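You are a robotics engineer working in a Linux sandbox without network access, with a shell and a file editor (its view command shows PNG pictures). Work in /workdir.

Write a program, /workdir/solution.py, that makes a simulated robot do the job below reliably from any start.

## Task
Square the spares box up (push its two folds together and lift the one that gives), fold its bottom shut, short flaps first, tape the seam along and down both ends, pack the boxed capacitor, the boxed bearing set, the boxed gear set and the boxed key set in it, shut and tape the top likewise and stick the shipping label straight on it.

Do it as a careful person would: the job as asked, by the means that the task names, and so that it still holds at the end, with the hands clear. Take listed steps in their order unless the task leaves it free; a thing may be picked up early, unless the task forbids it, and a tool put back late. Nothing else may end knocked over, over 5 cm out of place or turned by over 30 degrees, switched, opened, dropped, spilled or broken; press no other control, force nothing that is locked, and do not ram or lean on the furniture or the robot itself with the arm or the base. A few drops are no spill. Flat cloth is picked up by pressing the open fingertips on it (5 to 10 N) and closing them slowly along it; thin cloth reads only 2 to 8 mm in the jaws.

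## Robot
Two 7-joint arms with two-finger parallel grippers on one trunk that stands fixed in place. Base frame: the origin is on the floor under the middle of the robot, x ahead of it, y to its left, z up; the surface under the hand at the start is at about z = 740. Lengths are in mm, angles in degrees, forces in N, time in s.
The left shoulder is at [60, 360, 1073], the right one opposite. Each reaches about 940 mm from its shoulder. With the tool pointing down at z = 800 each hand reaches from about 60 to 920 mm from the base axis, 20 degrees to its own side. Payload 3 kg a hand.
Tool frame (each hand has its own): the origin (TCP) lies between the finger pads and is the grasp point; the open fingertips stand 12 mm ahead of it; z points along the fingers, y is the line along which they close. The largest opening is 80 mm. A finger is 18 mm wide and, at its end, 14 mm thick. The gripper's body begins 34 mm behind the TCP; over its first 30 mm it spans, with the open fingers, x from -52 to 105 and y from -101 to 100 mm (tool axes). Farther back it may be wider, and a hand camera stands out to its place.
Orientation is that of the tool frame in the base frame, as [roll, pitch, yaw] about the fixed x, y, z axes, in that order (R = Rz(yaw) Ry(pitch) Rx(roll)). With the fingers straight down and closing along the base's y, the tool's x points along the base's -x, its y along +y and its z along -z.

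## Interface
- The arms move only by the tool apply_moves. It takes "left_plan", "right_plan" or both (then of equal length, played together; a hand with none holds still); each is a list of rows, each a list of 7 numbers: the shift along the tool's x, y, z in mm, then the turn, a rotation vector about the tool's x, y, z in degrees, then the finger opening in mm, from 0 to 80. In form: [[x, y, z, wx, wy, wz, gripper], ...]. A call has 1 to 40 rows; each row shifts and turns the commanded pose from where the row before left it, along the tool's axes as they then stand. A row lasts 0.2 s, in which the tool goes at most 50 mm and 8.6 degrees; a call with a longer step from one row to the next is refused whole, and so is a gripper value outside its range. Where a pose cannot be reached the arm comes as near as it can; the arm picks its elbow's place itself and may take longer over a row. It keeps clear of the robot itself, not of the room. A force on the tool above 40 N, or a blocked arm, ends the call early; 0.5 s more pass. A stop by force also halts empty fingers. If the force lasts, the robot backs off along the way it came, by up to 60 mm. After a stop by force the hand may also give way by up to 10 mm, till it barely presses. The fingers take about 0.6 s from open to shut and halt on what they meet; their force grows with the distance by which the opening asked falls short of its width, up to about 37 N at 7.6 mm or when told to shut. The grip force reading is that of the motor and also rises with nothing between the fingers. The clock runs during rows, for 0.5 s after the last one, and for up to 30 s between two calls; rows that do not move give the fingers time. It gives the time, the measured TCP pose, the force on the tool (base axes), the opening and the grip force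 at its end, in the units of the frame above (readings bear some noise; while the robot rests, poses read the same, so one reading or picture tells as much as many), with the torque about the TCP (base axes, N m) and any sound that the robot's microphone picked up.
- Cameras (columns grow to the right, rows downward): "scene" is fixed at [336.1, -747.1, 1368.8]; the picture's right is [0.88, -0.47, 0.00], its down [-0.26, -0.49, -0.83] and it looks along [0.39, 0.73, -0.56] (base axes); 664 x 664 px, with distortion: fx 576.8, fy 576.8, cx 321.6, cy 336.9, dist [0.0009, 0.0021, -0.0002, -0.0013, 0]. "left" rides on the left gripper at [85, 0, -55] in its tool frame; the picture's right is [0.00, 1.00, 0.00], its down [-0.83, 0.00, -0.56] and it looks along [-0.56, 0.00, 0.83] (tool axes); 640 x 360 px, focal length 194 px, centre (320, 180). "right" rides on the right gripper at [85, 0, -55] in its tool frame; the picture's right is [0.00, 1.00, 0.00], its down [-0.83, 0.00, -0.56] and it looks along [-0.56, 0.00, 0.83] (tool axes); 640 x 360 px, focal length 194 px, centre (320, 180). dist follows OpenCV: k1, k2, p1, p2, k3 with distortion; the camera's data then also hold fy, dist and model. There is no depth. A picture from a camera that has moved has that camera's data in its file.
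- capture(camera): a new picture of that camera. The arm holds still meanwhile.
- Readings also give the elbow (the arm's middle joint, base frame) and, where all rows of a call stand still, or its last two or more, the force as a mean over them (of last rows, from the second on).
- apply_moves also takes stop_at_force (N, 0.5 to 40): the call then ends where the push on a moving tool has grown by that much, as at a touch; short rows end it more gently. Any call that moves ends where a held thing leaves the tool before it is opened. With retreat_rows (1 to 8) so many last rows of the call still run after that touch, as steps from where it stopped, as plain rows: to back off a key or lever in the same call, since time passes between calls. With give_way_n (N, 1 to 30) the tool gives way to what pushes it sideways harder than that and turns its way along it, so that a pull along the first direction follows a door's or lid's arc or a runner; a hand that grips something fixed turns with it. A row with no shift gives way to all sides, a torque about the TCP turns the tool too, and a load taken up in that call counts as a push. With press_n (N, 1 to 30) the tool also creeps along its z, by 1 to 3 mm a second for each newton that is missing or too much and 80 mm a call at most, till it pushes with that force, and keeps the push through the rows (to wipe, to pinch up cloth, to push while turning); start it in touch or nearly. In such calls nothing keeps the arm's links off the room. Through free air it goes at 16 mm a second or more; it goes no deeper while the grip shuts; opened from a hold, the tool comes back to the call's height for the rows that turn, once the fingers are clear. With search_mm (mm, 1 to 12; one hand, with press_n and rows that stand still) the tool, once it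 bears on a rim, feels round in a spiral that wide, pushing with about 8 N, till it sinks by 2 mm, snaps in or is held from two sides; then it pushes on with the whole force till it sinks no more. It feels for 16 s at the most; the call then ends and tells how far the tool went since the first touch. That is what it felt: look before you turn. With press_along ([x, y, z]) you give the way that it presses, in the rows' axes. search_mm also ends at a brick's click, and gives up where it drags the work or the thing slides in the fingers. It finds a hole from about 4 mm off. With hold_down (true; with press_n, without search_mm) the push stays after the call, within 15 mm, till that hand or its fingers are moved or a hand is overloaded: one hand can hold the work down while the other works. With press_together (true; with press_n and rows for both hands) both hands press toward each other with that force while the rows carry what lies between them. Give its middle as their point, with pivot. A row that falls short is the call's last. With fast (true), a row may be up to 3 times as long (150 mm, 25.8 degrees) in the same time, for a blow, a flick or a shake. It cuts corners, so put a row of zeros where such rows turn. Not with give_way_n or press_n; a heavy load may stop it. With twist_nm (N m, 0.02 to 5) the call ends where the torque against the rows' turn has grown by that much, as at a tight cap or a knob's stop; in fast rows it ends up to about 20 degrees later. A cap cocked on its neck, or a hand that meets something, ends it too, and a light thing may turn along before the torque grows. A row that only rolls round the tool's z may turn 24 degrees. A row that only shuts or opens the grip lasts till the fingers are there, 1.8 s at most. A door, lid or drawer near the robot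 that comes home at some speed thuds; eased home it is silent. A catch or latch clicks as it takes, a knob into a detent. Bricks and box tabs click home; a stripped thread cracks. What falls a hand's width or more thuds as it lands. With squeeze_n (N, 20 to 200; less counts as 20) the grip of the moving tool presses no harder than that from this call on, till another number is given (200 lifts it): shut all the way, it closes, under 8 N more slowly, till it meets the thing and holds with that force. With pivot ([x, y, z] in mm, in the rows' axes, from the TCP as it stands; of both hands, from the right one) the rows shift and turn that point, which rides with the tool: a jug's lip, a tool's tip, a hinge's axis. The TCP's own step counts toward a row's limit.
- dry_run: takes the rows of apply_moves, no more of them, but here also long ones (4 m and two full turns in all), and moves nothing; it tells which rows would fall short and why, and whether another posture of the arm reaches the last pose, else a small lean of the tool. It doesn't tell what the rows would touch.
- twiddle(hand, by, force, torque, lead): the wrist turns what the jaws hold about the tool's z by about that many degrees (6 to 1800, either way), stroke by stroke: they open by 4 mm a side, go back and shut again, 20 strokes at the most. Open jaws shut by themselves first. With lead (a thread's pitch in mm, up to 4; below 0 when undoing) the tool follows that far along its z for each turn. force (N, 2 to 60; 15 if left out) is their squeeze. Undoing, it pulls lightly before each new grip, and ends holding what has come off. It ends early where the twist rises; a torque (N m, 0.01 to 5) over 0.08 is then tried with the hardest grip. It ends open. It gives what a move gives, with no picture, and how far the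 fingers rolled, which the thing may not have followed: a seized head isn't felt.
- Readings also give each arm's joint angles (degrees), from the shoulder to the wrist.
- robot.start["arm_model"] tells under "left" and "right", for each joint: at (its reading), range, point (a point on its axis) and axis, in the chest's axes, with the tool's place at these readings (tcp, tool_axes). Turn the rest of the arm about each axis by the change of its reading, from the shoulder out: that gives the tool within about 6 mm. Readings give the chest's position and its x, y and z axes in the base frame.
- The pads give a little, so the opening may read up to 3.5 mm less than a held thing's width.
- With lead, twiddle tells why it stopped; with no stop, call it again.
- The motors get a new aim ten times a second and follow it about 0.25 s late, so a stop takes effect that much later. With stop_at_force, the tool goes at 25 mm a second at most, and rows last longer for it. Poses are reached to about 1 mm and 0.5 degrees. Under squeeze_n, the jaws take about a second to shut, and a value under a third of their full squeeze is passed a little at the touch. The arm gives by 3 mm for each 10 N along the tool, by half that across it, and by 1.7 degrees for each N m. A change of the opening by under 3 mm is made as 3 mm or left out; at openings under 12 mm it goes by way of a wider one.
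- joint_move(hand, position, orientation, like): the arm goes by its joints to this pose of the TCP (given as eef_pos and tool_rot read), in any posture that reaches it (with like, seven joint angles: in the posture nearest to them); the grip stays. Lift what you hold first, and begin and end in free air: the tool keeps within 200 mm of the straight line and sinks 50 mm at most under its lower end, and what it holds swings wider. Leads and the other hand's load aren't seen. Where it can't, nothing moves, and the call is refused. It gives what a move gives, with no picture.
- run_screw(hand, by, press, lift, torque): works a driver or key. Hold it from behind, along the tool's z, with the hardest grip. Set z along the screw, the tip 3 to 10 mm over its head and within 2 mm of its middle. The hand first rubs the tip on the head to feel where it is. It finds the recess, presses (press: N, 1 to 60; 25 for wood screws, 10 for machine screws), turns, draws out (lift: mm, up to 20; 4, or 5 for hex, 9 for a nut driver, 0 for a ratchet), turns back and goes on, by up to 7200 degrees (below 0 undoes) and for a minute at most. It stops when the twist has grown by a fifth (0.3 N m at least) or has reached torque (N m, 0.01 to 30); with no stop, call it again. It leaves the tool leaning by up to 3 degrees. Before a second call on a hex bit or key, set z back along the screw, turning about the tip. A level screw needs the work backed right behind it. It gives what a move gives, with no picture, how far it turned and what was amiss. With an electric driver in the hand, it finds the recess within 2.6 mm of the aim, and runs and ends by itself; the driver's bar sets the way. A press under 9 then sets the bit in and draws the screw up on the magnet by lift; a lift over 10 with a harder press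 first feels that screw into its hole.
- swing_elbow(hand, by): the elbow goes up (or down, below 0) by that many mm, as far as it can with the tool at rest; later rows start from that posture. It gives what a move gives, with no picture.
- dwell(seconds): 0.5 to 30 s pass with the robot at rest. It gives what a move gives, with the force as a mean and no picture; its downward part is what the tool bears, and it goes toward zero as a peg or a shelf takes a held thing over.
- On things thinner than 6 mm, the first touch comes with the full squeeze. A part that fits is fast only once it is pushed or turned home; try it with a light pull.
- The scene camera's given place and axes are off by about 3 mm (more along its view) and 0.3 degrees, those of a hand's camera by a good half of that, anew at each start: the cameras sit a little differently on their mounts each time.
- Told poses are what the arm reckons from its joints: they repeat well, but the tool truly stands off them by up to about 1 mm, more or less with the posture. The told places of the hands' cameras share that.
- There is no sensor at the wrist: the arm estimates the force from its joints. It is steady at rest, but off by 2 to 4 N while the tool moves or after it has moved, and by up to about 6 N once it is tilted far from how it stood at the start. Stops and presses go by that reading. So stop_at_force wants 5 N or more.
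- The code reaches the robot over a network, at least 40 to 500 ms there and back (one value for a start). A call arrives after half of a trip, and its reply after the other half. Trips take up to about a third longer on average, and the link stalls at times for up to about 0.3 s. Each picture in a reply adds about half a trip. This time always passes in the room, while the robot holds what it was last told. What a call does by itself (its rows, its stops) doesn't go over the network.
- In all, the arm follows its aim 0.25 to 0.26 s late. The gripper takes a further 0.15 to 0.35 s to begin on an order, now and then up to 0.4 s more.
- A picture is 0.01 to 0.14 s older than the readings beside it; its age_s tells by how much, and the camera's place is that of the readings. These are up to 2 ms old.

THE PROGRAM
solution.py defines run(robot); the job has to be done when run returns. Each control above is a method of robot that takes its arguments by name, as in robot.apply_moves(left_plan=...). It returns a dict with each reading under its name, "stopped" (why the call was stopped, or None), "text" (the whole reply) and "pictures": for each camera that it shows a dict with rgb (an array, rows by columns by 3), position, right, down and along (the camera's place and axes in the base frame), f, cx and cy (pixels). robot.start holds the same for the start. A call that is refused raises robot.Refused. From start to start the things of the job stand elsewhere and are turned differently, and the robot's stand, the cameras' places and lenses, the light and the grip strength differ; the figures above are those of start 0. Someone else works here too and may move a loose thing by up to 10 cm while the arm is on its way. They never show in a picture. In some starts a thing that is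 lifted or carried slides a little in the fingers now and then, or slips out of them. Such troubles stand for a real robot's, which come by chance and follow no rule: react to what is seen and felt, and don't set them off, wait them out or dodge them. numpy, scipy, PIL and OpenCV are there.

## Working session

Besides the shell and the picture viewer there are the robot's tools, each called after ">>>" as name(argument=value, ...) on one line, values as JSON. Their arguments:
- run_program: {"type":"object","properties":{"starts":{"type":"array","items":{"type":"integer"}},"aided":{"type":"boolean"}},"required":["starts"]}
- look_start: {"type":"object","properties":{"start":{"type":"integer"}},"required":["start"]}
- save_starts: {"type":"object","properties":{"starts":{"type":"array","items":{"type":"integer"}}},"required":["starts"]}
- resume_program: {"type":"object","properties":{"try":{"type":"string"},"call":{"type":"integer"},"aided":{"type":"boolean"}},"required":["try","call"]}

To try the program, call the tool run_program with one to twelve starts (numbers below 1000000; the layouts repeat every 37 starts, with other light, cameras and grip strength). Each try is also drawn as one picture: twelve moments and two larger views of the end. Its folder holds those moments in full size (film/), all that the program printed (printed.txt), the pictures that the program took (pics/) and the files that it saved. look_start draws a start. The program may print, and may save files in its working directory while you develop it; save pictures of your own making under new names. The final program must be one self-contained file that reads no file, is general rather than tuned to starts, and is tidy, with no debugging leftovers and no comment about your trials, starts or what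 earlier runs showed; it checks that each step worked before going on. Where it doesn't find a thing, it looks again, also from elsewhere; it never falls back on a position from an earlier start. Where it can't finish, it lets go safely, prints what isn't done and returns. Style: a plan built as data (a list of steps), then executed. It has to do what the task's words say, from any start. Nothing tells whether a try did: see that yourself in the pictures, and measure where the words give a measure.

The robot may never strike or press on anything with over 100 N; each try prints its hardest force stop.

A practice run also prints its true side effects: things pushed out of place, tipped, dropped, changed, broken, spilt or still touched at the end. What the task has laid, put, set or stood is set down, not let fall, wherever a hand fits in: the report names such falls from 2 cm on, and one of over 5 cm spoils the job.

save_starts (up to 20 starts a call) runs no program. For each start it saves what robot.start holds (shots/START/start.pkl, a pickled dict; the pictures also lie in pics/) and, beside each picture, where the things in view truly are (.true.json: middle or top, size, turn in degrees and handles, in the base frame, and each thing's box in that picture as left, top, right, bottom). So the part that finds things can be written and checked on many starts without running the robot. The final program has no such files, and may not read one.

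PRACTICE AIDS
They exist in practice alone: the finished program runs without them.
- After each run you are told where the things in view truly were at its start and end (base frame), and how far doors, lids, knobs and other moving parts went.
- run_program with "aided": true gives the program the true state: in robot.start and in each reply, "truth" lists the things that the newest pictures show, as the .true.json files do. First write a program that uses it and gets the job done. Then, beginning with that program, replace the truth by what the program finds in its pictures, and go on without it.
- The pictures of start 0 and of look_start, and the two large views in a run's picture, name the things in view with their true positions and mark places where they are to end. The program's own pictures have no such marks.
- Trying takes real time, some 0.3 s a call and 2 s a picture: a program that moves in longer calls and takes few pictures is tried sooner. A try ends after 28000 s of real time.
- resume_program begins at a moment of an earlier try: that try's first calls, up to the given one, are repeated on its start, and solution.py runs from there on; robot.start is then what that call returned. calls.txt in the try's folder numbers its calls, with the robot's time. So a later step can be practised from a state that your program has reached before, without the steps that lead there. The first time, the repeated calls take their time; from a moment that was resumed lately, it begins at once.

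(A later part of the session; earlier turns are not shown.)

```bash
cd /workdir && cat src/70_flaps.py src/90_plan.py dev/harness.py dev/build.sh dev/log.sh dev/show.py dev/vis.py
```

```text
# ---------------------------------------------------------------------------- folding and taping

def arc(start, end, radius, clearance):
    """Places (inward, up) from a hinge for a fingertip that folds its flap through some angles."""
    return [(radius * sin(angle) - clearance * cos(angle), radius * cos(angle) + clearance * sin(angle))
            for angle in steps(start, end, 10)]


def fold_short_flaps(bench):
    """Fold both short flaps at once, well past level, so that they spring back less."""
    arms, box = bench.arms, bench.box.facing(-90)

    def tip(hand, inward, up):
        outward = -SIDE[hand] * box.u
        point = box.at(up=bench.mid + SHORT_HINGE + up) + outward * (HALF_LONG - inward)
        return tips_at(point, leaning(outward, 48), -box.v, 0)

    arms.travel_both(lambda hand: tip(hand, -60, 110))
    arms.both(lambda hand: [tip(hand, -36, 45)], step=25)
    arms.both(lambda hand: [tip(hand, *place) for place in arc(-15, 116, 42, 10)], step=10, rest=2)
    arms.wait(15)
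    arms.both(lambda hand: [tip(hand, 20, 40), tip(hand, -10, 110)], step=25)


def are_short_flaps_in(bench):
    return bench.see_box(short=(0, 65)).short > 22


def long_flap_tip(bench, hand, inward, up, lean=55, opening=50):
    """The waypoint of a hand at a place (inward, up) from the hinge of the long flap on its side."""
    outward = SIDE[hand] * bench.box.v
    point = bench.box.at(up=bench.mid + LONG_HINGE + up) + outward * (HALF_WIDE - inward)
    return tips_at(point, leaning(outward, lean), outward, opening)


def fold_right_flap(bench):
    """Hold both short flaps down with the open left hand and fold the first long flap over them."""
    arms, left, right = bench.arms, *(partial(long_flap_tip, bench, hand) for hand in HANDS)
    arms.travel({"left": left(27, 110, 0, 80), "right": right(-70, 130)})
    arms.move({"left": [left(27, 40, 0, 80)], "right": [right(-36, 60)]}, step=25)
    arms.go("left", left(27, -10, 0, 80), step=8)
    arms.go("left", left(27, -27, 0, 80), step=4)
    arms.go("right", *[right(*place) for place in arc(-15, 85, 58, 9)], step=6, rest=2)
    arms.go("left", left(27, 110, 0, 80), step=25)
    arms.go("right", right(10, 50), right(-30, 130), step=25)


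def is_right_flap_in(bench):
    return bench.see_box(short=(85,), right=(5, 45)).right > 30


def fold_left_flap(bench):
    """Hold the box by pressing the first long flap shut, and fold the second one."""
    arms, left, right = bench.arms, *(partial(long_flap_tip, bench, hand) for hand in HANDS)
    arms.travel({"left": left(-70, 130), "right": right(35, 110, 0)})
    arms.move({"left": [left(-36, 60)], "right": [right(35, 45, 0)]}, step=25)
    arms.go("right", right(35, 12, 0), step=8)
    arms.go("right", right(35, -3, 0), step=3, rest=2)
    arms.go("left", *[left(*place) for place in arc(-15, 85, 58, 9)], left(50, 8), step=6, rest=10)
    arms.move({"left": [left(10, 50), left(-30, 130)], "right": [right(20, 60, 0), right(-30, 130, 0)]}, step=25)


def is_left_flap_in(bench):
    return bench.see_box(short=(85,), right=(50,), left=(5, 50)).left > 30


def gun_grip(gun, lift=0.0, opening=None):
    return gun.at(*GUN_GRIP, GUN_GRIP_HEIGHT + lift), tool(-Z, -gun.u), opening


def holds_gun(arms):
    return abs(arms.width("right") - GUN_HANDLE_WIDTH) < 5


def take_gun(bench):
    arms = bench.arms
    gun = bench.see(GUN, "right", lambda gun: shifted(gun_grip(gun, 130), 25 * gun.u, 80))
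    arms.go("right", gun_grip(gun, 55, 56), step=25)
    if arms.go("right", gun_grip(gun), step=5, stop_at_force=10):
        raise Trouble("the hand met the tape gun instead of taking it")
    arms.grip(["right"], 0, squeeze_n=200)
    if not holds_gun(arms):
        raise Trouble("the hand missed the tape gun")
    arms.go("right", gun_grip(gun, 150), step=15)


def put_gun_back(bench):
    arms, gun = bench.arms, bench.places[GUN.name]
    arms.go("right", gun_grip(gun, 150), spin=6, step=35)
    arms.go("right", gun_grip(gun, 22), step=20)
    arms.go("right", gun_grip(gun, -3), step=3, stop_at_force=8)
    arms.grip(["right"], 56)
    arms.go("right", gun_grip(gun, 70), step=25)


class Strip:
    """One strip of tape: up the far end, along the seam and down the near end of the box.

    The right hand leads the gun's roller a little into the card, and the arm's give makes the pressure.
    The left hand holds the long flaps shut.
    """

    END, TOP = HALF_LONG + CARD + ROLLER, LONG_HINGE + CARD + ROLLER
    STEEP, SHALLOW = 95, 40

    def __init__(self, bench):
        self.arms, self.box, self.mid = bench.arms, bench.box.facing(0), bench.mid
        self.lever = np.array([GUN_GRIP[0] - GUN_ROLLER[0], GUN_ROLLER[1] - GUN_GRIP[1], 0.0])
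        self.aside = self.box.at(60, -300, CLEAR), tool(self.box.v, -self.box.u), None

    def roller(self, along, up, pitch):
        axes = tool(self.box.v, Z * sin(pitch) - self.box.u * cos(pitch))
        return self.box.at(along, 0, self.mid + up) - axes @ self.lever, axes, None

    def roll(self, *places, **options):
        self.arms.go("right", *[self.roller(*place) for place in places], **options)

    def felt(self):
        """Where the roller truly is: along the box, and above the middle of its walls."""
        position, axes = self.arms.pose("right")
        along, _, up = self.box.local(position + axes @ self.lever)
        return along, up - self.mid

    def astride(self, up, across=0.0):
        return tips_at(self.box.at(-60, across, self.mid + LID + up), leaning(-self.box.u, 10), -self.box.u, 60)

    def beside(self, up, along=20.0, across=57.0):
        return tips_at(self.box.at(along, across, self.mid + LID + up), leaning(self.box.v, 33), self.box.v, 70)

    def shut_flaps(self):
        self.arms.travel({"left": self.astride(110)})
        self.arms.go("left", self.astride(14), step=15)
        self.arms.go("left", self.astride(-2), step=3)

    def far_end(self):
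        self.arms.go("right", self.aside, self.roller(165, 130, self.STEEP), self.roller(145, 20, self.STEEP), spin=6, step=30)
        self.roll((self.END + 9, 0, self.STEEP), step=8)
        for depth in (6, 11, 16):
            self.roll((self.END - depth, 0, self.STEEP), step=3, rest=2)
            print('wall',depth,self.felt(),self.arms.force("right"))
            if self.felt()[0] > self.END - depth + 3.5:
                break
        else:
            raise Trouble("the roller does not find the end of the box")
        self.box = self.box.moved(self.felt()[0] + 1 - self.END)
        self.roll((self.END - 8, 0, self.STEEP), (self.END - 8, 48, self.STEEP), step=4)
        print('up',self.felt(),self.arms.force("right"),self.arms.heard("rip"))
        self.roll((self.END - 6, self.TOP - 6, self.STEEP), (self.END - 6, self.TOP + 5, self.STEEP),
                  (HALF_LONG, self.TOP + 5, self.STEEP), step=4)

    def seam(self):
        for depth in (4, 8, 12):
            self.roll((HALF_LONG, self.TOP - depth, self.STEEP), step=3, rest=2)
            print('top',depth,self.felt(),self.arms.force("right"))
            if self.felt()[1] > self.TOP - depth + 1.5:
                break
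        self.lever[0] -= self.felt()[1] - self.TOP
        self.roll((HALF_LONG, self.TOP - 3.5, self.STEEP), (60, self.TOP - 3.5, self.STEEP), step=5)
        print('60',self.felt(),self.arms.force("right"),self.arms.heard("rip"))
        self.arms.go("left", self.astride(30), self.astride(40, 120), self.beside(40, 0, 100), self.beside(15), step=25)
        self.arms.go("left", self.beside(-2), step=4, rest=2)
        for part in np.array_split(steps(50, -110, 10),4):
          self.roll(*[(along, self.TOP - 2.5, np.interp(along, [-95, 60], [self.SHALLOW, self.STEEP]))
                    for along in part], step=10)
          print('run',self.felt(),self.arms.force("right"),self.arms.heard("rip"))

    def near_end(self):
        self.roll(*[(-113 - 16 * sin(angle), 54 + 15 * cos(angle), self.SHALLOW) for angle in steps(0, 90, 18)],
                  (-128, 50, self.SHALLOW), step=4)
        print('edge',self.felt(),self.arms.force("right"),self.arms.heard("rip"))
        for z in (50,30,15,0):
          self.roll((7 - self.END, z, self.SHALLOW), step=4, rest=2)
          print('near',self.felt(),self.arms.force("right"),self.arms.heard("rip"))

    def cut(self):
        """Tip the gun until its blade bites."""
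        for pitch in (44, 48, 52, 56):
            self.roll((6 - self.END, 0, pitch), spin=2, rest=2)
            print('cut',pitch,self.felt(),self.arms.force("right"),self.arms.heard("snap"))
            if self.arms.heard("snap"):
                break
        self.roll((-150, 5, pitch), step=5)
        self.arms.move({"left": [self.beside(40), self.beside(120, 0, 200)],
                        "right": [self.roller(-155, 70, pitch), self.roller(-140, 150, self.SHALLOW)]}, step=30)
        self.arms.go("right", self.aside, spin=6, step=35)


def tape_seam(bench):
    take_gun(bench)
    strip = Strip(bench)
    for stage in (strip.shut_flaps, strip.far_end, strip.seam, strip.near_end, strip.cut):
        stage()
    put_gun_back(bench)


def is_taped(bench):
    form = bench.see_box(short=(90,), right=(55, 90), left=(55, 90))
    return min(form.right, form.left) > 75


# ---------------------------------------------------------------------------- the job

@dataclass(frozen=True)
class Step:
    """Something to do, and the look that tells whether it has been done."""
    name: str
    action: object
    check: object
    arguments: tuple = ()
    tries: int = 3


def shutting(end):
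    return [
        Step(f"fold the short {end} flaps", fold_short_flaps, are_short_flaps_in),
        Step("turn the box lengthwise", turn_box, is_turned, (0,)),
        Step(f"fold the first long {end} flap", fold_right_flap, is_right_flap_in),
        Step(f"fold the second long {end} flap", fold_left_flap, is_left_flap_in),
        Step(f"tape the {end}", tape_seam, is_taped),
    ]


PLAN = [
    Step("find the things", survey, is_surveyed),
    Step("push the box open", open_box, is_open),
    Step("stand it bottom up", stand_box, is_standing),
    Step("square it", square_box, is_square),
    *shutting("bottom"),
    Step("turn it over", turn_over, is_upright),
]


def let_go(bench):
    bench.arms.grip(HANDS, 60)
    bench.arms.rise()


def attempt(bench, step):
    troubles = (Trouble, bench.arms.robot.Refused)
    for _ in range(step.tries):
        try:
            step.action(bench, *step.arguments)
        except troubles as trouble:
            print(f"{step.name}: {trouble}")
            let_go(bench)
        try:
            if step.check(bench, *step.arguments):
                return True
        except troubles as trouble:
            print(f"{step.name}: {trouble}")
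    return False


def run(robot):
    bench = Bench(robot)
    for index, step in enumerate(PLAN):
        if not attempt(bench, step):
            print("Not done:", "; ".join(left.name for left in PLAN[index:]))
            return
    print("The box is packed, taped and labelled.")


# ======== DEV HARNESS
import pickle as _pk, glob as _glob, sys as _sys, json as _json
np.set_printoptions(precision=1,suppress=True,linewidth=200)
_T={}
class _Proxy:
    def __init__(s,robot,n,start):
        s._r=robot; s.n=n; s.start=start; s.Refused=robot.Refused; s.t=0; s.log=open('log.txt','w'); s.raw=open('raw.pkl','wb')
    def __getattr__(s,name):
        f=getattr(s._r,name)
        def call(**kw):
            try: r=f(**kw)
            except s.Refused as e:
                s.log.write(f'REFUSED {name} {e}\n'); s.log.flush(); print('   refused',name,str(e)[:120]); raise
            s.n+=1; s.t=r.get('time',s.t)
            if name=='capture' and s.t!=getattr(s,'__dict__').get('tt'): _T.clear(); s.tt=s.t
            for t in r.get('truth',[]): _T[t['name'].replace('spares box ','')]=t
            who=[]; fr=_sys._getframe(1)
            while fr and len(who)<4:
                if fr.f_code.co_name not in('move','go','both','<lambda>','<dictcomp>','<listcomp>'): who.append(f'{fr.f_code.co_name}:{fr.f_lineno}')
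                fr=fr.f_back
            L=f"{s.n} t{s.t} {name} {'<'.join(who[:3])}"
            if name=='capture':
                L+=' '+kw['camera']
                if 'truth' in r: _pk.dump(dict(_T),open(f'truth_{s.n}.pkl','wb'))
            elif 'left_eef_pos' in r:
                L+=''.join(f" | {h[0]} {np.array(r[h+'_eef_pos'])} F{np.array(r[h+'_ft_force'])} w{r[h+'_width']}" for h in HANDS)
            if 'left_eef_pos' in r: _pk.dump((s.n,kw,{k:v for k,v in r.items() if k!='pictures'}),s.raw); s.raw.flush()
            ex=[l for l in r['text'].split('\n') if l and not l.startswith(('time','left_','right_','chest','left joints','right joints','hardest','stops so far'))] if name!='capture' else []
            if r.get('stopped'): L+=f" STOP {r['stopped']}"
            s.log.write(L+''.join('\n      >> '+l[:300] for l in ex)+'\n'); s.log.flush()
            return r
        return call
def _truth(bench):
    t=_T.get('spares box')
    if not t or bench.box is None: return ''
    g=lambda n:round(_T.get(n,{}).get('now',-99)); a=t['yaw']; cor=_T.get('left wall',{}).get('now',90)
    c=Frame(*t['centre'][:2],a); s=-1 if bench.stance==UPRIGHT else 1
    c=c.moved(76.75*cos(cor),0 if bench.stance==LYING else s*76.75*sin(cor)); e='top' if bench.stance==UPRIGHT else 'bottom'
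    return f"e{np.array([bench.box.x-c.x,bench.box.y-c.y,wrap(bench.box.yaw-a,180)])} {np.round(astuple(bench.form)).astype(int)}/{cor} {[g(f'{w} {e} flap') for w in('left','right','front','back')]}".replace('  ',' ').replace(', ',' ')
_fit,_refine=fit,refine
def fit(*a,**k):
    r=_fit(*a,**k); _ROBOT.log.write(f'      fit {np.array(astuple(r[0]))} q{r[1]:.2f}\n'); return r
def refine(*a,**k):
    r=_refine(*a,**k); _ROBOT.log.write(f'      fit refined {np.array(astuple(r[0]))} {r[1]} q{r[2]:.2f}\n'); return r
def run(robot):
    global _ROBOT
    first=0
    if DEV_RESUME:
        d=_glob.glob(f'/workdir/runs/{DEV_RESUME[0]}_*')[0]; st=_pk.load(open(f'{d}/state_{DEV_RESUME[1]}.pkl','rb')); first=DEV_RESUME[1]
        _ROBOT=_Proxy(robot,st['n'],st['start']); bench=Bench(_ROBOT); bench.arms.aim=st['aim']; bench.arms.reply=st['reply']
        def back(v): return globals()[v[0]](*v[1:]) if isinstance(v,tuple) and v[:1] in(('Frame',),('Form',),('Stance',)) else Frame(*v[1:]) if isinstance(v,tuple) and v[:1]==('F',) else {k:back(x) for k,x in v.items()} if isinstance(v,dict) else v
        bench.__dict__.update(back(st['bench']))
        if 'form' not in st['bench']: bench.stance,bench.form=BOTTOM_UP,Form(90,65)
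    else:
        _ROBOT=_Proxy(robot,0,robot.start); bench=Bench(_ROBOT)
    def flat(v): return (type(v).__name__,*astuple(v)) if isinstance(v,(Frame,Form,Stance)) else {k:flat(x) for k,x in v.items()} if isinstance(v,dict) else v
    def save(i): _pk.dump(dict(n=_ROBOT.n,start=dict(_ROBOT.start),aim=bench.arms.aim,reply=dict(bench.arms.reply),bench=flat({k:v for k,v in bench.__dict__.items() if k!='arms'})),open(f'state_{i}.pkl','wb'))
    for i,step in enumerate(PLAN):
        if i<first: continue
        save(i)
        if i>=DEV_STOP: break
        _ROBOT.log.write(f'== {i} {step.name}\n'); n0=_ROBOT.n
        ok=attempt(bench,replace(step,tries=min(step.tries,DEV_TRIES)))
        print(f'{i}@{n0} {step.name[:14]} t{_ROBOT.t:.0f}',_truth(bench))
        if not ok: print('FAILED'); return
    save(len(PLAN)); print('end @',_ROBOT.n)
#!/bin/bash
# build.sh final | build.sh dev [stop=99] [tries=3] [resume_run resume_step]
cd /workdir; cat src/*.py > solution.py
if [ "$1" != final ]; then
  cat dev/harness.py >> solution.py
  R=None; [ -n "$4" ] && R="('$4',$5)" && python3 -c "
import pickle,glob; d=glob.glob('/workdir/runs/$4_*')[0]; print('resume',d.split('/')[-1],'call',pickle.load(open(d+'/state_$5.pkl','rb'))['n'])"
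  echo "DEV_STOP=${2:-99}; DEV_TRIES=${3:-3}; DEV_RESUME=$R" >> solution.py
fi
python3 -c "import ast;ast.parse(open('solution.py').read())"; python3 -m pyflakes solution.py 2>/dev/null | head
#!/bin/bash
# log.sh run [from] [to] [f]: calls from..to of a run's log
d=$(ls -d /workdir/runs/$1* | tail -1)
awk -v a=${2:-0} -v b=${3:-9999} -v f=${4:-0} '/^[0-9]+ t/{n=$1} (n>=a&&n<=b){ if($1=="fit"&&f==0) next; print}' $d/log.txt | sed -E 's/apply_moves //; s/<attempt:[0-9]+//; s/<run:[0-9]+//; s/ +/ /g; s/\[ /[/g; s/\. / /g' | cut -c1-200
import sys,glob; sys.path.insert(0,'/workdir/dev')
from geo import *
# usage: show.py run cams idx cols scale
d=sorted(glob.glob('/workdir/runs/'+(sys.argv[1] if sys.argv[1]!='-' else '')+'*'))[-1]+'/'
f=sorted([p for p in glob.glob(d+'pics/*.png') if p.split('_')[-1][0] in sys.argv[2]],key=lambda p:int(p.split('/')[-1].split('_')[0]))
f=eval('f['+sys.argv[3]+']') if ':' in sys.argv[3] else [f[int(i)] for i in sys.argv[3].split(',')]
print([p.split('/')[-1][:-4] for p in f]); sheet(f,int(sys.argv[4]),scale=float(sys.argv[5]))
import sys; sys.path.insert(0,'/workdir/dev')
import data; from data import truth,load,sheet,glob,json,ortho
exec(''.join(open(f).read() for f in sorted(glob.glob('/workdir/src/[123]*.py'))))
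np.set_printoptions(precision=1,suppress=True,linewidth=200)
def draw(pic,view,items):
    im=pic['rgb'].copy()
    for shape,fr in items:
        for p in shape: cv2.polylines(im,[np.round(view.pixels(fr.place(p))*16).astype(np.int32)],True,(255,0,255),1,cv2.LINE_AA,4)
    return im
def err(fr,x,y,yaw,per=360): return np.array([fr.x-x,fr.y-y,wrap(fr.yaw-yaw,per)])
import pickle,os
def shots(run):
    """[(call, camera, picture, view, truth, line)] of a run"""
    d=glob.glob(f'/workdir/runs/{run}_*')[0]; L=open(d+'/log.txt').read().split('\n'); out=[]; w={'left':80,'right':80}; caps=[]
    for l in L:
        m=re.findall(r' w([-\d.]+)',l)
        if len(m)==2: w=dict(zip(HANDS,map(float,m)))
        if ' capture ' in l: caps.append((int(l.split()[0]),l.split()[-1],dict(w),l))
    f=sorted(glob.glob(d+'/pics/*.png'),key=lambda p:int(os.path.basename(p).split('_')[0])); f=[p for p in f if not os.path.basename(p).startswith('000')][-len(caps):]
    S=pickle.load(open(sorted(glob.glob(d+'/state_*.pkl'))[0],'rb'))['start']
    for (n,c,w,l),p in zip(caps,f):
        assert c in p,(c,p); P=load(p); t=f'{d}/truth_{n}.pkl'
        out.append((n,c,P,View(P,hand_grey(S['pictures'][c]),w[c]) if c in HANDS else None,pickle.load(open(t,'rb')) if os.path.exists(t) else None,l))
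    return out
def truebox(T):
    c=np.mean([T[w+' wall']['centre'] for w in('left','right')],axis=0); return Frame(c[0],c[1],T['spares box']['yaw']),c[2]-740
```

```bash
cd /workdir && cat runs/037_start4/solution.py | head -120; echo ------; cat runs/039_start4/solution.py | head -80; echo -----; cat runs/041_start4/solution.py | head -80; cat runs/048_start8/printed.txt | tail -40
```

```text
import sys; sys.path.insert(0,'/workdir/dev')
from lib import *
def run(robot):
    b=Bot(robot)
    def rep(tag,c='left'): b.st(tag); b.cap(c); b.ang()
    b.cap('left')
    c,u,v=boxframe(b,-1); u=-u; v=-v
    S={'left':1,'right':-1}
    def pinch(h,ang,z,g,out=0):
        Q=rot(Z,ang); s=S[h]; F=rot(u,-s*out)
        return c+Q@(-u*s*85+v*s*76.75+Z*50.5+F@Z*(77+z)),Q@F@tool(-Z,-u*s),g
    for h in S: fly(b,h,*pinch(h,0,130,40)[:2])
    b.move({h:[pinch(h,0,70,40)] for h in S})
    b.move({h:[pinch(h,0,-5,40)] for h in S},step=20); b.move({h:[pinch(h,0,-5,0)] for h in S},hold=5)
    b.move({h:[pinch(h,-a,-5,0) for a in range(5,91,5)] for h in S}); rep('turned')
    for o in (20,40,55):
        r=b.move({h:[pinch(h,-90,-5,0,k) for k in np.linspace(o-15,o,4)] for h in S},step=6,hold=2); rep(o)
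        if r['stopped'] or abs(b.f('left')[0])>15: return
    robot.dwell(seconds=3)
    b.move({h:[pinch(h,-90,-5,0,k) for k in (47,40,35,30)] for h in S},step=6,hold=2); rep('back')
    b.move({h:[pinch(h,-90,-5,40,30)] for h in S},hold=4); b.move({h:[pinch(h,-90,60,40,30)] for h in S}); rep('open')
    b.move({'right':[(A(500,-350,1050),tool(-Z,-Y))],'left':[(A(600,200,1050),tool(-Z,Y))]})
    b.cap('left'); c,u,v=boxframe(b,-1); print(c,u,v)
    if u[1]<0: u,v=-u,-v
    w=-v  # away from robot
    for name,al,ac in(('capacitor',-1,-1),('bearing set',-1,1),('gear set',1,-1),('key set',1,1)):
        fly(b,'left',A(620,330,1000),tool(-Z,A(1,1,0))); b.cap('left')
        t=b.T['boxed '+name]; L,W,H=t['size']; d=rot(Z,t['yaw'])@X
        if d@A(1,.3,0)<0: d=-d
        R=tool(-Z*np.cos(.26)+d*np.sin(.26),d); off=ac*(L/2-10)
        p=A(*t['centre'])-d*off+Z*(H/2-11)-R[:,2]*12
        b.go('left',p+Z*60,R,W+24); b.go('left',p,step=10,hold=1); b.move({'left':[(p,R,0)]},hold=6,squeeze_n=20); f0=b.f('left')
        b.go('left',p+Z*230); rep(name); print('   grip',b.r['left_gripper_force'],b.T['boxed '+name])
        def at(z,beta,along,across):
            R=rot(w,beta*al)@tool(-Z*np.cos(.26)+w*np.sin(.26),w)
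            return A(c[0],c[1],z)+u*along*al+w*across,R
        b.move({'left':[at(990,0,0,0)]}); b.move({'left':[at(860,0,0,0)]},step=20,hold=1); rep(' in')
        b.move({'left':[at(830,17,20,ac*3-3)]},step=6,hold=2); rep(' tilt')
        b.move({'left':[at(797,17,21,ac*7-3)]},step=4,hold=2); rep(' low'); print('   ',b.T.get('boxed '+name),b.r['left_joint angles'])
        b.move({'left':[(*b.cmd['left'],W+8)]},hold=4)
        b.move({'left':[at(830,17,20,0),at(860,0,0,0)]},step=8); b.move({'left':[at(990,0,0,0)]}); rep(' out'); print('   ',b.T.get('boxed '+name))
        c,_,_=boxframe(b,-1)
------
import sys; sys.path.insert(0,'/workdir/dev')
from lib import *
def run(robot):
    b=Bot(robot)
    def rep(tag): b.st(tag); b.cap('right'); b.cap('left'); t=b.T['shipping label']; print('    ',t['centre'],t['size'],t['yaw'],t['tilt'],t['foot_top_z'],b.r['right_gripper_force'])
    b.cap('left'); c,u,v=boxframe(b)
    L=A(817,-300,815); d=rot(Z,18)@X; e=np.cross(Z,d)
    def pose(p,d,pitch,g): return p,tool(d*np.cos(np.radians(pitch))-Z*np.sin(np.radians(pitch)),np.cross(Z,d)),g
    P=L-d*48
    fly(b,'right',*pose(P-d*60+Z*150,d,34,30)[:2]); print(b.r['right_joint angles'])
    p,R=campose(A(700,-250,860),A(0.15,-1,-.35),330,-X); fly(b,'left',p,R)
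    b.move({'right':[pose(P-d*40+Z*25,d,34,30)]}); b.move({'right':[pose(P,d,34,30)]},step=5,hold=2); rep('at')
    b.move({'right':[pose(P,d,34,0)]},hold=6); rep('pinch')
    b.move({'right':[pose(P+Z*25,d,34,0)]},step=4,hold=2); rep('up25')
    b.move({'right':[pose(P+Z*70,d,34,0)]},step=5,hold=2); rep('up70')
    b.move({'right':[pose(P+Z*140-d*30,d,34,0)]},step=8,hold=2); rep('up140')
    b.move({'right':[pose(P+Z*200-d*100,d,10,0)]},step=15,hold=2); rep('level')
    b.cap('scene')
-----
import sys; sys.path.insert(0,'/workdir/dev')
from lib import *
def run(robot):
    b=Bot(robot)
    def rep(tag):
        b.cap('right'); b.cap('left'); t=b.T['shipping label']; q=A(*t['centre'])-c
        print(tag,'F',b.f('left'),b.f('right'),'w',b.r['right_width'],A(q@u,q@v,q[2]),t['yaw'],t['tilt'],t['foot_top_z'],b.T['spares box']['centre'])
    b.cap('left'); c,u,v=boxframe(b); c=c+Z*54.5
    def pose(x,z,pitch,g=0): return c+u*x-v*35+Z*z,tool(u*np.cos(np.radians(pitch))-Z*np.sin(np.radians(pitch)),v),g
    def press(x,y,z,lu,lv,xa):
        zz=unit(-Z-u*np.tan(np.radians(lu))-v*np.tan(np.radians(lv)))
        return c+u*x+v*y+Z*z-zz*12,tool(zz,xa),0
    ok=None
    for lu,lv,xa in((10,30,v),(10,45,v),(20,20,u),(30,10,u),(20,35,u+v),(30,30,u+v),(20,45,v),(35,35,u+v)):
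        P=[press(40,60,60,lu,lv,xa),press(35,-25,30,lu,lv,xa),press(35,-25,0,lu,lv,xa)]
        t=robot.dry_run(left_plan=b.plan({'left':P},step=30,turn=20)['left'])['text']; print(lu,lv,t[:200].replace('\n',' '))
        if ok is None and 'short' not in t and 'robot' not in t and 'refus' not in t: ok=(lu,lv,xa)
    if ok is None: return
    b.move({'left':[press(40,60,60,*ok),press(35,-25,25,*ok)]},step=20)
    b.move({'left':[press(35,-25,-12,*ok)]},step=3,stop_at_force=6); b.move({'left':[(b.cmd['left'][0]-Z*4,b.cmd['left'][1])]},hold=2); rep('press'); print(b.pose('left')[0]+b.pose('left')[1][:,2]*12-c)
    b.move({'right':[pose(-46,35,48,12)]},hold=4); rep('open')
    for x,z in((-50,38),(-55,42),(-62,48),(-72,56),(-110,100)):
        b.move({'right':[pose(x,z,48,12)]},step=2 if x>-100 else 10,hold=2); rep((x,z))
wall 6 (np.float64(125.06860990696207), np.float64(-0.7754543342633724)) [ 7.3 -4.7 -5.4]
up (np.float64(123.19420906552237), np.float64(47.60528665009906)) [ 6.1 -5.1 -5.9] True
top 4 (np.float64(111.03093596605531), np.float64(63.62643358674006)) [ 5.1 -3.4 -2.5]
top 8 (np.float64(111.14263555624), np.float64(63.498848856559334)) [ 6.4 -3.9  5.6]
60 (np.float64(59.25152261338706), np.float64(67.0773094412857)) [ 4.4 -3.4  2.5] True
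run (np.float64(12.944723180535947), np.float64(66.54673276468156)) [ 4.1 -3.4  1.5] True
run (np.float64(-33.69860116938659), np.float64(66.07908653651725)) [ 4.7 -4.5  0.7] True
run (np.float64(-72.04744676309467), np.float64(65.38048873317439)) [ 4.3 -3.6 -1.5] True
run (np.float64(-109.39171712631078), np.float64(64.97241241945108)) [ 3.2 -4.3 -2.4] True
edge (np.float64(-126.9154790802188), np.float64(50.87181825063715)) [ 3.  -3.2 -5.3] False
near (np.float64(-121.40278548758519), np.float64(48.53029941713487)) [-0.6 -3.3 -6.3] True
near (np.float64(-121.36986527022142), np.float64(29.32209334835875)) [ 0.2 -3.8 -5.3] False
near (np.float64(-120.7701329356623), np.float64(13.82213249019162)) [ 1.2 -3.8 -6.4] False
near (np.float64(-120.9777753571873), np.float64(-0.19299818229114862)) [ 0.4 -2.7 -5. ] False
cut 44 (np.float64(-120.51590016484415), np.float64(0.1676867144415155)) [ 1.2 -3.7 -6.7] False
cut 48 (np.float64(-121.24140520369059), np.float64(-0.052868907516540276)) [-1.9 -4.  -5.5] True
8@105 tape the botto t368 e[-1.8 1.9 0.3] [89 90 78 80]/88.2 [90 90 90 90]
9@147 turn it over t402 e[-0.8 1.5 0.2] [94 1 2 3]/88.2 [0 0 0 2]
end @ 159
```

```bash
cd /workdir && dev/log.sh 048 105 160; python3 dev/show.py 048 lr "-6:" 2 1.0; ls runs/048_start8 runs/048_start8/film
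```

```text
106 t261.2 travel:598<see:670<take_gun:1022 | l [526.8 113.2 1109.9] F[-2.6 -0.7 -1.6] w79.9 | r [602.6 -478.4 897.3] F[0.3 0.3 -1.3] w79.9
107 t261.2 capture look:517<see:671<take_gun:1022 right
108 t263.8 take_gun:1023<tape_seam:1134 | l [526.8 113.2 1109.8] F[-2.5 0.6 -1.2] w79.9 | r [577.5 -472.6 823.8] F[0.4 0.3 -2.1] w55.9
109 t267.1 take_gun:1024<tape_seam:1134 | l [526.9 113.1 1109.8] F[-2.5 0.6 -1.3] w79.9 | r [577.6 -473.2 768.4] F[-0.4 0 -0.9] w55.9
110 t269.1 grip:570<take_gun:1026<tape_seam:1134 | l [527 113.1 1109.8] F[-2.4 0.5 -1.3] w79.9 | r [577.5 -473.2 768.2] F[-0.7 -0.5 -0.9] w21.8
111 t272.1 take_gun:1029<tape_seam:1134 | l [527.2 113 1109.7] F[-2.3 0.4 -0.9] w79.9 | r [577.3 -473.6 917.9] F[0.3 -0.2 -6.5] w21.8
112 t275.6 joint_move swing:579<travel:594<shut_flaps:1076 | l [449.6 52.2 1059.4] F[-1.2 -0.3 -0.2] w79.9 | r [577.5 -472.9 918.2] F[0.8 0.2 -6.6] w21.8
113 t277.3 travel:598<shut_flaps:1076<tape_seam:1137 | l [489.4 -17.7 1040.4] F[-0.7 0.5 -1.2] w59.9 | r [577 -473.7 918.4] F[0.7 0.6 -6.7] w21.8
114 t279.6 shut_flaps:1077<tape_seam:1137 | l [489.5 -18.5 947.7] F[-3.2 -1.1 7.8] w59.6 | r [577 -473.2 918.5] F[0.7 -1 -6.2] w21.8
115 t281.9 shut_flaps:1078<tape_seam:1137 | l [489.7 -19.1 933.3] F[-1.6 0.6 11.5] w58.5 | r [577 -473.2 918.5] F[0.7 -1 -6.1] w21.8
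116 t290.0 far_end:1081<tape_seam:1137 | l [489.6 -18.9 932.6] F[-1.2 1.2 10.9] w58.8 | r [746.4 -26.8 1061 ] F[3.2 -4.2 -5.6] w21.8
117 t291.5 roll:1061<far_end:1082<tape_seam:1137 | l [489.6 -19.1 932.6] F[-0.7 0.4 10.4] w58.8 | r [736.2 -25.8 1040 ] F[3.8 -3.8 -5.6] w21.8
118 t293.9 roll:1061<far_end:1084<tape_seam:1137 | l [489.6 -19 932.6] F[-1.1 0.9 10.9] w58.8 | r [722.5 -25.6 1040.5] F[7.3 -4.7 -5.4] w22.2
119 t297.4 roll:1061<far_end:1091<tape_seam:1137 | l [489.6 -19 932.5] F[-1.2 0.7 10.6] w58.8 | r [721 -25.6 1088.8] F[6.1 -5.1 -5.9] w22.2
 >> heard: rip
120 t300.5 roll:1061<far_end:1093<tape_seam:1137 | l [489.6 -19 932.5] F[-0.3 0.8 9.7] w58.8 | r [712.4 -25 1111.9] F[3.4 -2.2 -4.8] w21.8
121 t302.4 roll:1061<seam:1098<tape_seam:1137 | l [489.6 -19 932.3] F[-0.9 0.9 9.8] w58.8 | r [712.2 -25.1 1103.9] F[5.1 -3.4 -2.5] w21.8
122 t304.1 roll:1061<seam:1098<tape_seam:1137 | l [489.6 -19 932.3] F[-0.4 0.8 9.8] w58.8 | r [712.9 -25.4 1103.6] F[6.4 -3.9 5.6] w21.8
 >> heard: snap, rip
123 t307.3 roll:1061<seam:1103<tape_seam:1137 | l [489.5 -19 932.1] F[-0.4 0.4 9 ] w59.6 | r [661.1 -22.7 1104.1] F[4.4 -3.4 2.5] w21.8
 >> heard: rip
124 t312.7 seam:1105<tape_seam:1137 | l [572.7 43.2 943.6] F[-3 0 0.8] w69.9 | r [661 -22.6 1104 ] F[3.9 -3.4 2.2] w21.8
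125 t315.0 seam:1106<tape_seam:1137 | l [572.6 42.7 933.8] F[-5.7 1 14.9] w69.9 | r [660.8 -22.8 1104 ] F[4.1 -3.7 2 ] w21.8
126 t318.2 roll:1061<seam:1108<tape_seam:1137 | l [572.7 42.6 933.8] F[-5.1 0.5 14.5] w69.9 | r [562 -20.3 1110.8] F[4.1 -3.4 1.5] w21.8
 >> heard: rip, rip
127 t321.1 roll:1061<seam:1108<tape_seam:1137 | l [572.7 42.6 933.8] F[-5.2 0.7 14.5] w69.9 | r [464 -17 1102.] F[4.7 -4.5 0.7] w21.8
 >> heard: rip
128 t323.7 roll:1061<seam:1108<tape_seam:1137 | l [572.7 42.6 933.8] F[-5.5 0.7 14.9] w69.9 | r [388.3 -14.9 1084.5] F[4.3 -3.6 -1.5] w21.8
 >> heard: rip
129 t326.1 roll:1061<seam:1108<tape_seam:1137 | l [572.7 42.6 933.8] F[-5.6 1 15 ] w69.9 | r [330.3 -13.8 1069.7] F[3.2 -4.3 -2.4] w21.8
 >> heard: rip
130 t329.8 roll:1061<near_end:1113<tape_seam:1137 | l [572.8 42.6 933.8] F[-5.8 0.5 15.6] w69.9 | r [312.8 -12.7 1055.6] F[3 -3.2 -5.3] w21.8
131 t331.7 roll:1061<near_end:1117<tape_seam:1137 | l [573.3 42.8 933.8] F[-3.8 -0.2 14.7] w69.9 | r [320.5 -13 1055 ] F[-0.6 -3.3 -6.3] w22.6
 >> heard: rip
132 t334.0 roll:1061<near_end:1117<tape_seam:1137 | l [573.3 42.8 933.8] F[-3.8 -0.1 14.5] w69.9 | r [320.3 -12.6 1035.6] F[0.2 -3.8 -5.3] w22.6
133 t336.2 roll:1061<near_end:1117<tape_seam:1137 | l [573.3 42.9 933.8] F[-3.9 0 14.5] w69.9 | r [320.9 -12.6 1020.1] F[1.2 -3.8 -6.4] w22.6
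134 t338.3 roll:1061<near_end:1117<tape_seam:1137 | l [573.3 42.9 933.8] F[-3.7 0 14.4] w69.9 | r [320.2 -12.7 1005.7] F[0.4 -2.7 -5 ] w22.6
135 t340.1 roll:1061<cut:1123<tape_seam:1137 | l [573.3 42.9 933.8] F[-3.8 0.1 14.5] w69.9 | r [329.9 -13.5 1012.9] F[1.2 -3.7 -6.7] w22.6
136 t341.8 roll:1061<cut:1123<tape_seam:1137 | l [573.4 42.9 933.8] F[-3.5 -0.1 14.3] w69.9 | r [340.2 -13.5 1019.7] F[-1.9 -4 -5.5] w22.6
 >> heard: snap
137 t344.1 roll:1061<cut:1127<tape_seam:1137 | l [573.4 42.9 933.8] F[-3.6 0.1 14.2] w69.9 | r [310.9 -12.6 1025 ] F[3.8 -3.6 -6.5] w22.6
138 t346.9 cut:1128<tape_seam:1137 | l [557.3 186.8 1048 ] F[-2.4 -0.6 -1.2] w69.9 | r [301.4 -12.2 1155.8] F[3.8 -4.3 -6.7] w22.6
139 t350.5 cut:1130<tape_seam:1137 | l [557.4 187.1 1049 ] F[-2.5 -0.7 -0.8] w69.9 | r [604.3 -322.6 1061 ] F[2.2 -3.3 -6.5] w22.6
140 t354.6 put_gun_back:1034<tape_seam:1138 | l [557.5 186.5 1049.1] F[-1.6 0.4 0.8] w69.9 | r [577.9 -474.5 918.6] F[0 1.3 -4.5] w21.8
141 t357.0 put_gun_back:1035<tape_seam:1138 | l [557.5 186.7 1049.1] F[-2 0.4 1.8] w69.9 | r [578.1 -474.4 791.3] F[0.7 0.5 -5.4] w21.8
142 t360.0 put_gun_back:1036<tape_seam:1138 | l [557.6 186.6 1049 ] F[-0.7 0.6 0.3] w69.9 | r [577.9 -474 768.3] F[0 -0.5 -2.9] w21.8 STOP stopped in row 9 (right hand): the force on the tool changed 
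 >> stopped in row 9 (right hand): the force on the tool changed by as much as was asked; the commanded pose now lies on the row's line, as far along as the tool got
143 t362.0 grip:570<put_gun_back:1037<tape_seam:1138 | l [557.6 186.6 1049.1] F[-0.8 0.6 0.3] w69.9 | r [578 -474.1 768.3] F[0.7 1 -1.6] w55.9
144 t363.5 put_gun_back:1038<tape_seam:1138 | l [557.7 186.7 1049 ] F[-0.9 0.3 -0.9] w69.9 | r [577 -473.6 837.4] F[0.6 1.2 -3.1] w55.9
145 t368.3 travel:598<travel_both:602<views_of:647 | l [526.2 105.7 1110.7] F[-1.6 1.5 0.2] w79.9 | r [530.9 -144.5 1109.9] F[0.5 0 -1.7] w79.9
146 t368.3 capture look:517<views_of:649<see_box:703 left
147 t368.3 capture look:517<views_of:649<see_box:703 right
== 9 turn it over
148 t374.2 travel:598<travel_both:602<turn_over:931 | l [553.1 116.5 959.5] F[-2.3 -2.5 0.6] w79.9 | r [548.8 -157.5 959.9] F[4.2 -2.9 -0.8] w79.9
149 t376.4 turn_over:932 | l [553.7 82.8 838.4] F[-2.6 1.8 0.5] w79.9 | r [550 -120.5 838.3] F[3.4 -4.2 -1.4] w79.9
150 t378.6 turn_over:934 | l [553.6 72.5 838.8] F[-3.3 9.6 1.4] w79.9 | r [551.2 -110.9 838.5] F[3.4 -11.2 -1.8] w79.9
151 t385.8 turn_over:935 | l [553.4 72.5 835.2] F[-2.7 7.8 -0.2] w79.9 | r [551.7 -111 835.7] F[5.5 -11.2 -0.8] w79.9
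152 t388.1 turn_over:936 | l [553.4 71.9 824.3] F[-0.5 4.6 5.9] w79.9 | r [551.8 -111.4 825.1] F[1.9 -13 6.9] w79.9
153 t391.0 turn_over:937 | l [554 133 1024.5] F[-2.6 -0.8 -2.1] w79.9 | r [550.6 -170.8 1024.4] F[2.9 -2.1 -3 ] w79.9
154 t392.4 rise:575<travel:592<travel_both:602 | l [553.7 132.5 1060.4] F[-1.9 0.2 -0.8] w79.9 | r [551.4 -171 1060.1] F[3.4 -4.1 -2.1] w79.9
155 t396.3 joint_move swing:579<travel:594<travel_both:602 | l [487.2 175.4 1110.1] F[-2.4 -0.1 0.1] w79.9 | r [551.5 -171.1 1059.6] F[3.4 -3.8 -2.7] w79.9
156 t400.1 joint_move swing:579<travel:594<travel_both:602 | l [487.2 175.5 1110 ] F[-3.2 1.3 -2.1] w79.9 | r [486.8 -213.8 1110 ] F[1.3 0 -2.3] w79.9
157 t402.0 travel:598<travel_both:602<views_of:647 | l [526.9 105.5 1110.4] F[-0.6 -1.2 1.2] w79.9 | r [526.9 -144.1 1110.3] F[-0.4 -0.5 -1.7] w79.9
158 t402.0 capture look:517<views_of:649<see_box:703 left
159 t402.0 capture look:517<views_of:649<see_box:703 right
['139_right', '141_right', '186_left', '187_right', '199_left', '200_right']
runs/048_start8:
calls.txt
film
film.png
log.txt
pics
printed.txt
raw.pkl
solution.py
state_10.pkl
state_8.pkl
state_9.pkl
truth_107.pkl
truth_146.pkl
truth_147.pkl
truth_158.pkl
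truth_159.pkl

runs/048_start8/film:
00_256s.png
01_272s.png
02_272s.png
03_290s.png
04_307s.png
05_324s.png
06_324s.png
07_342s.png
08_360s.png
09_386s.png
10_386s.png
11_404s.png
```

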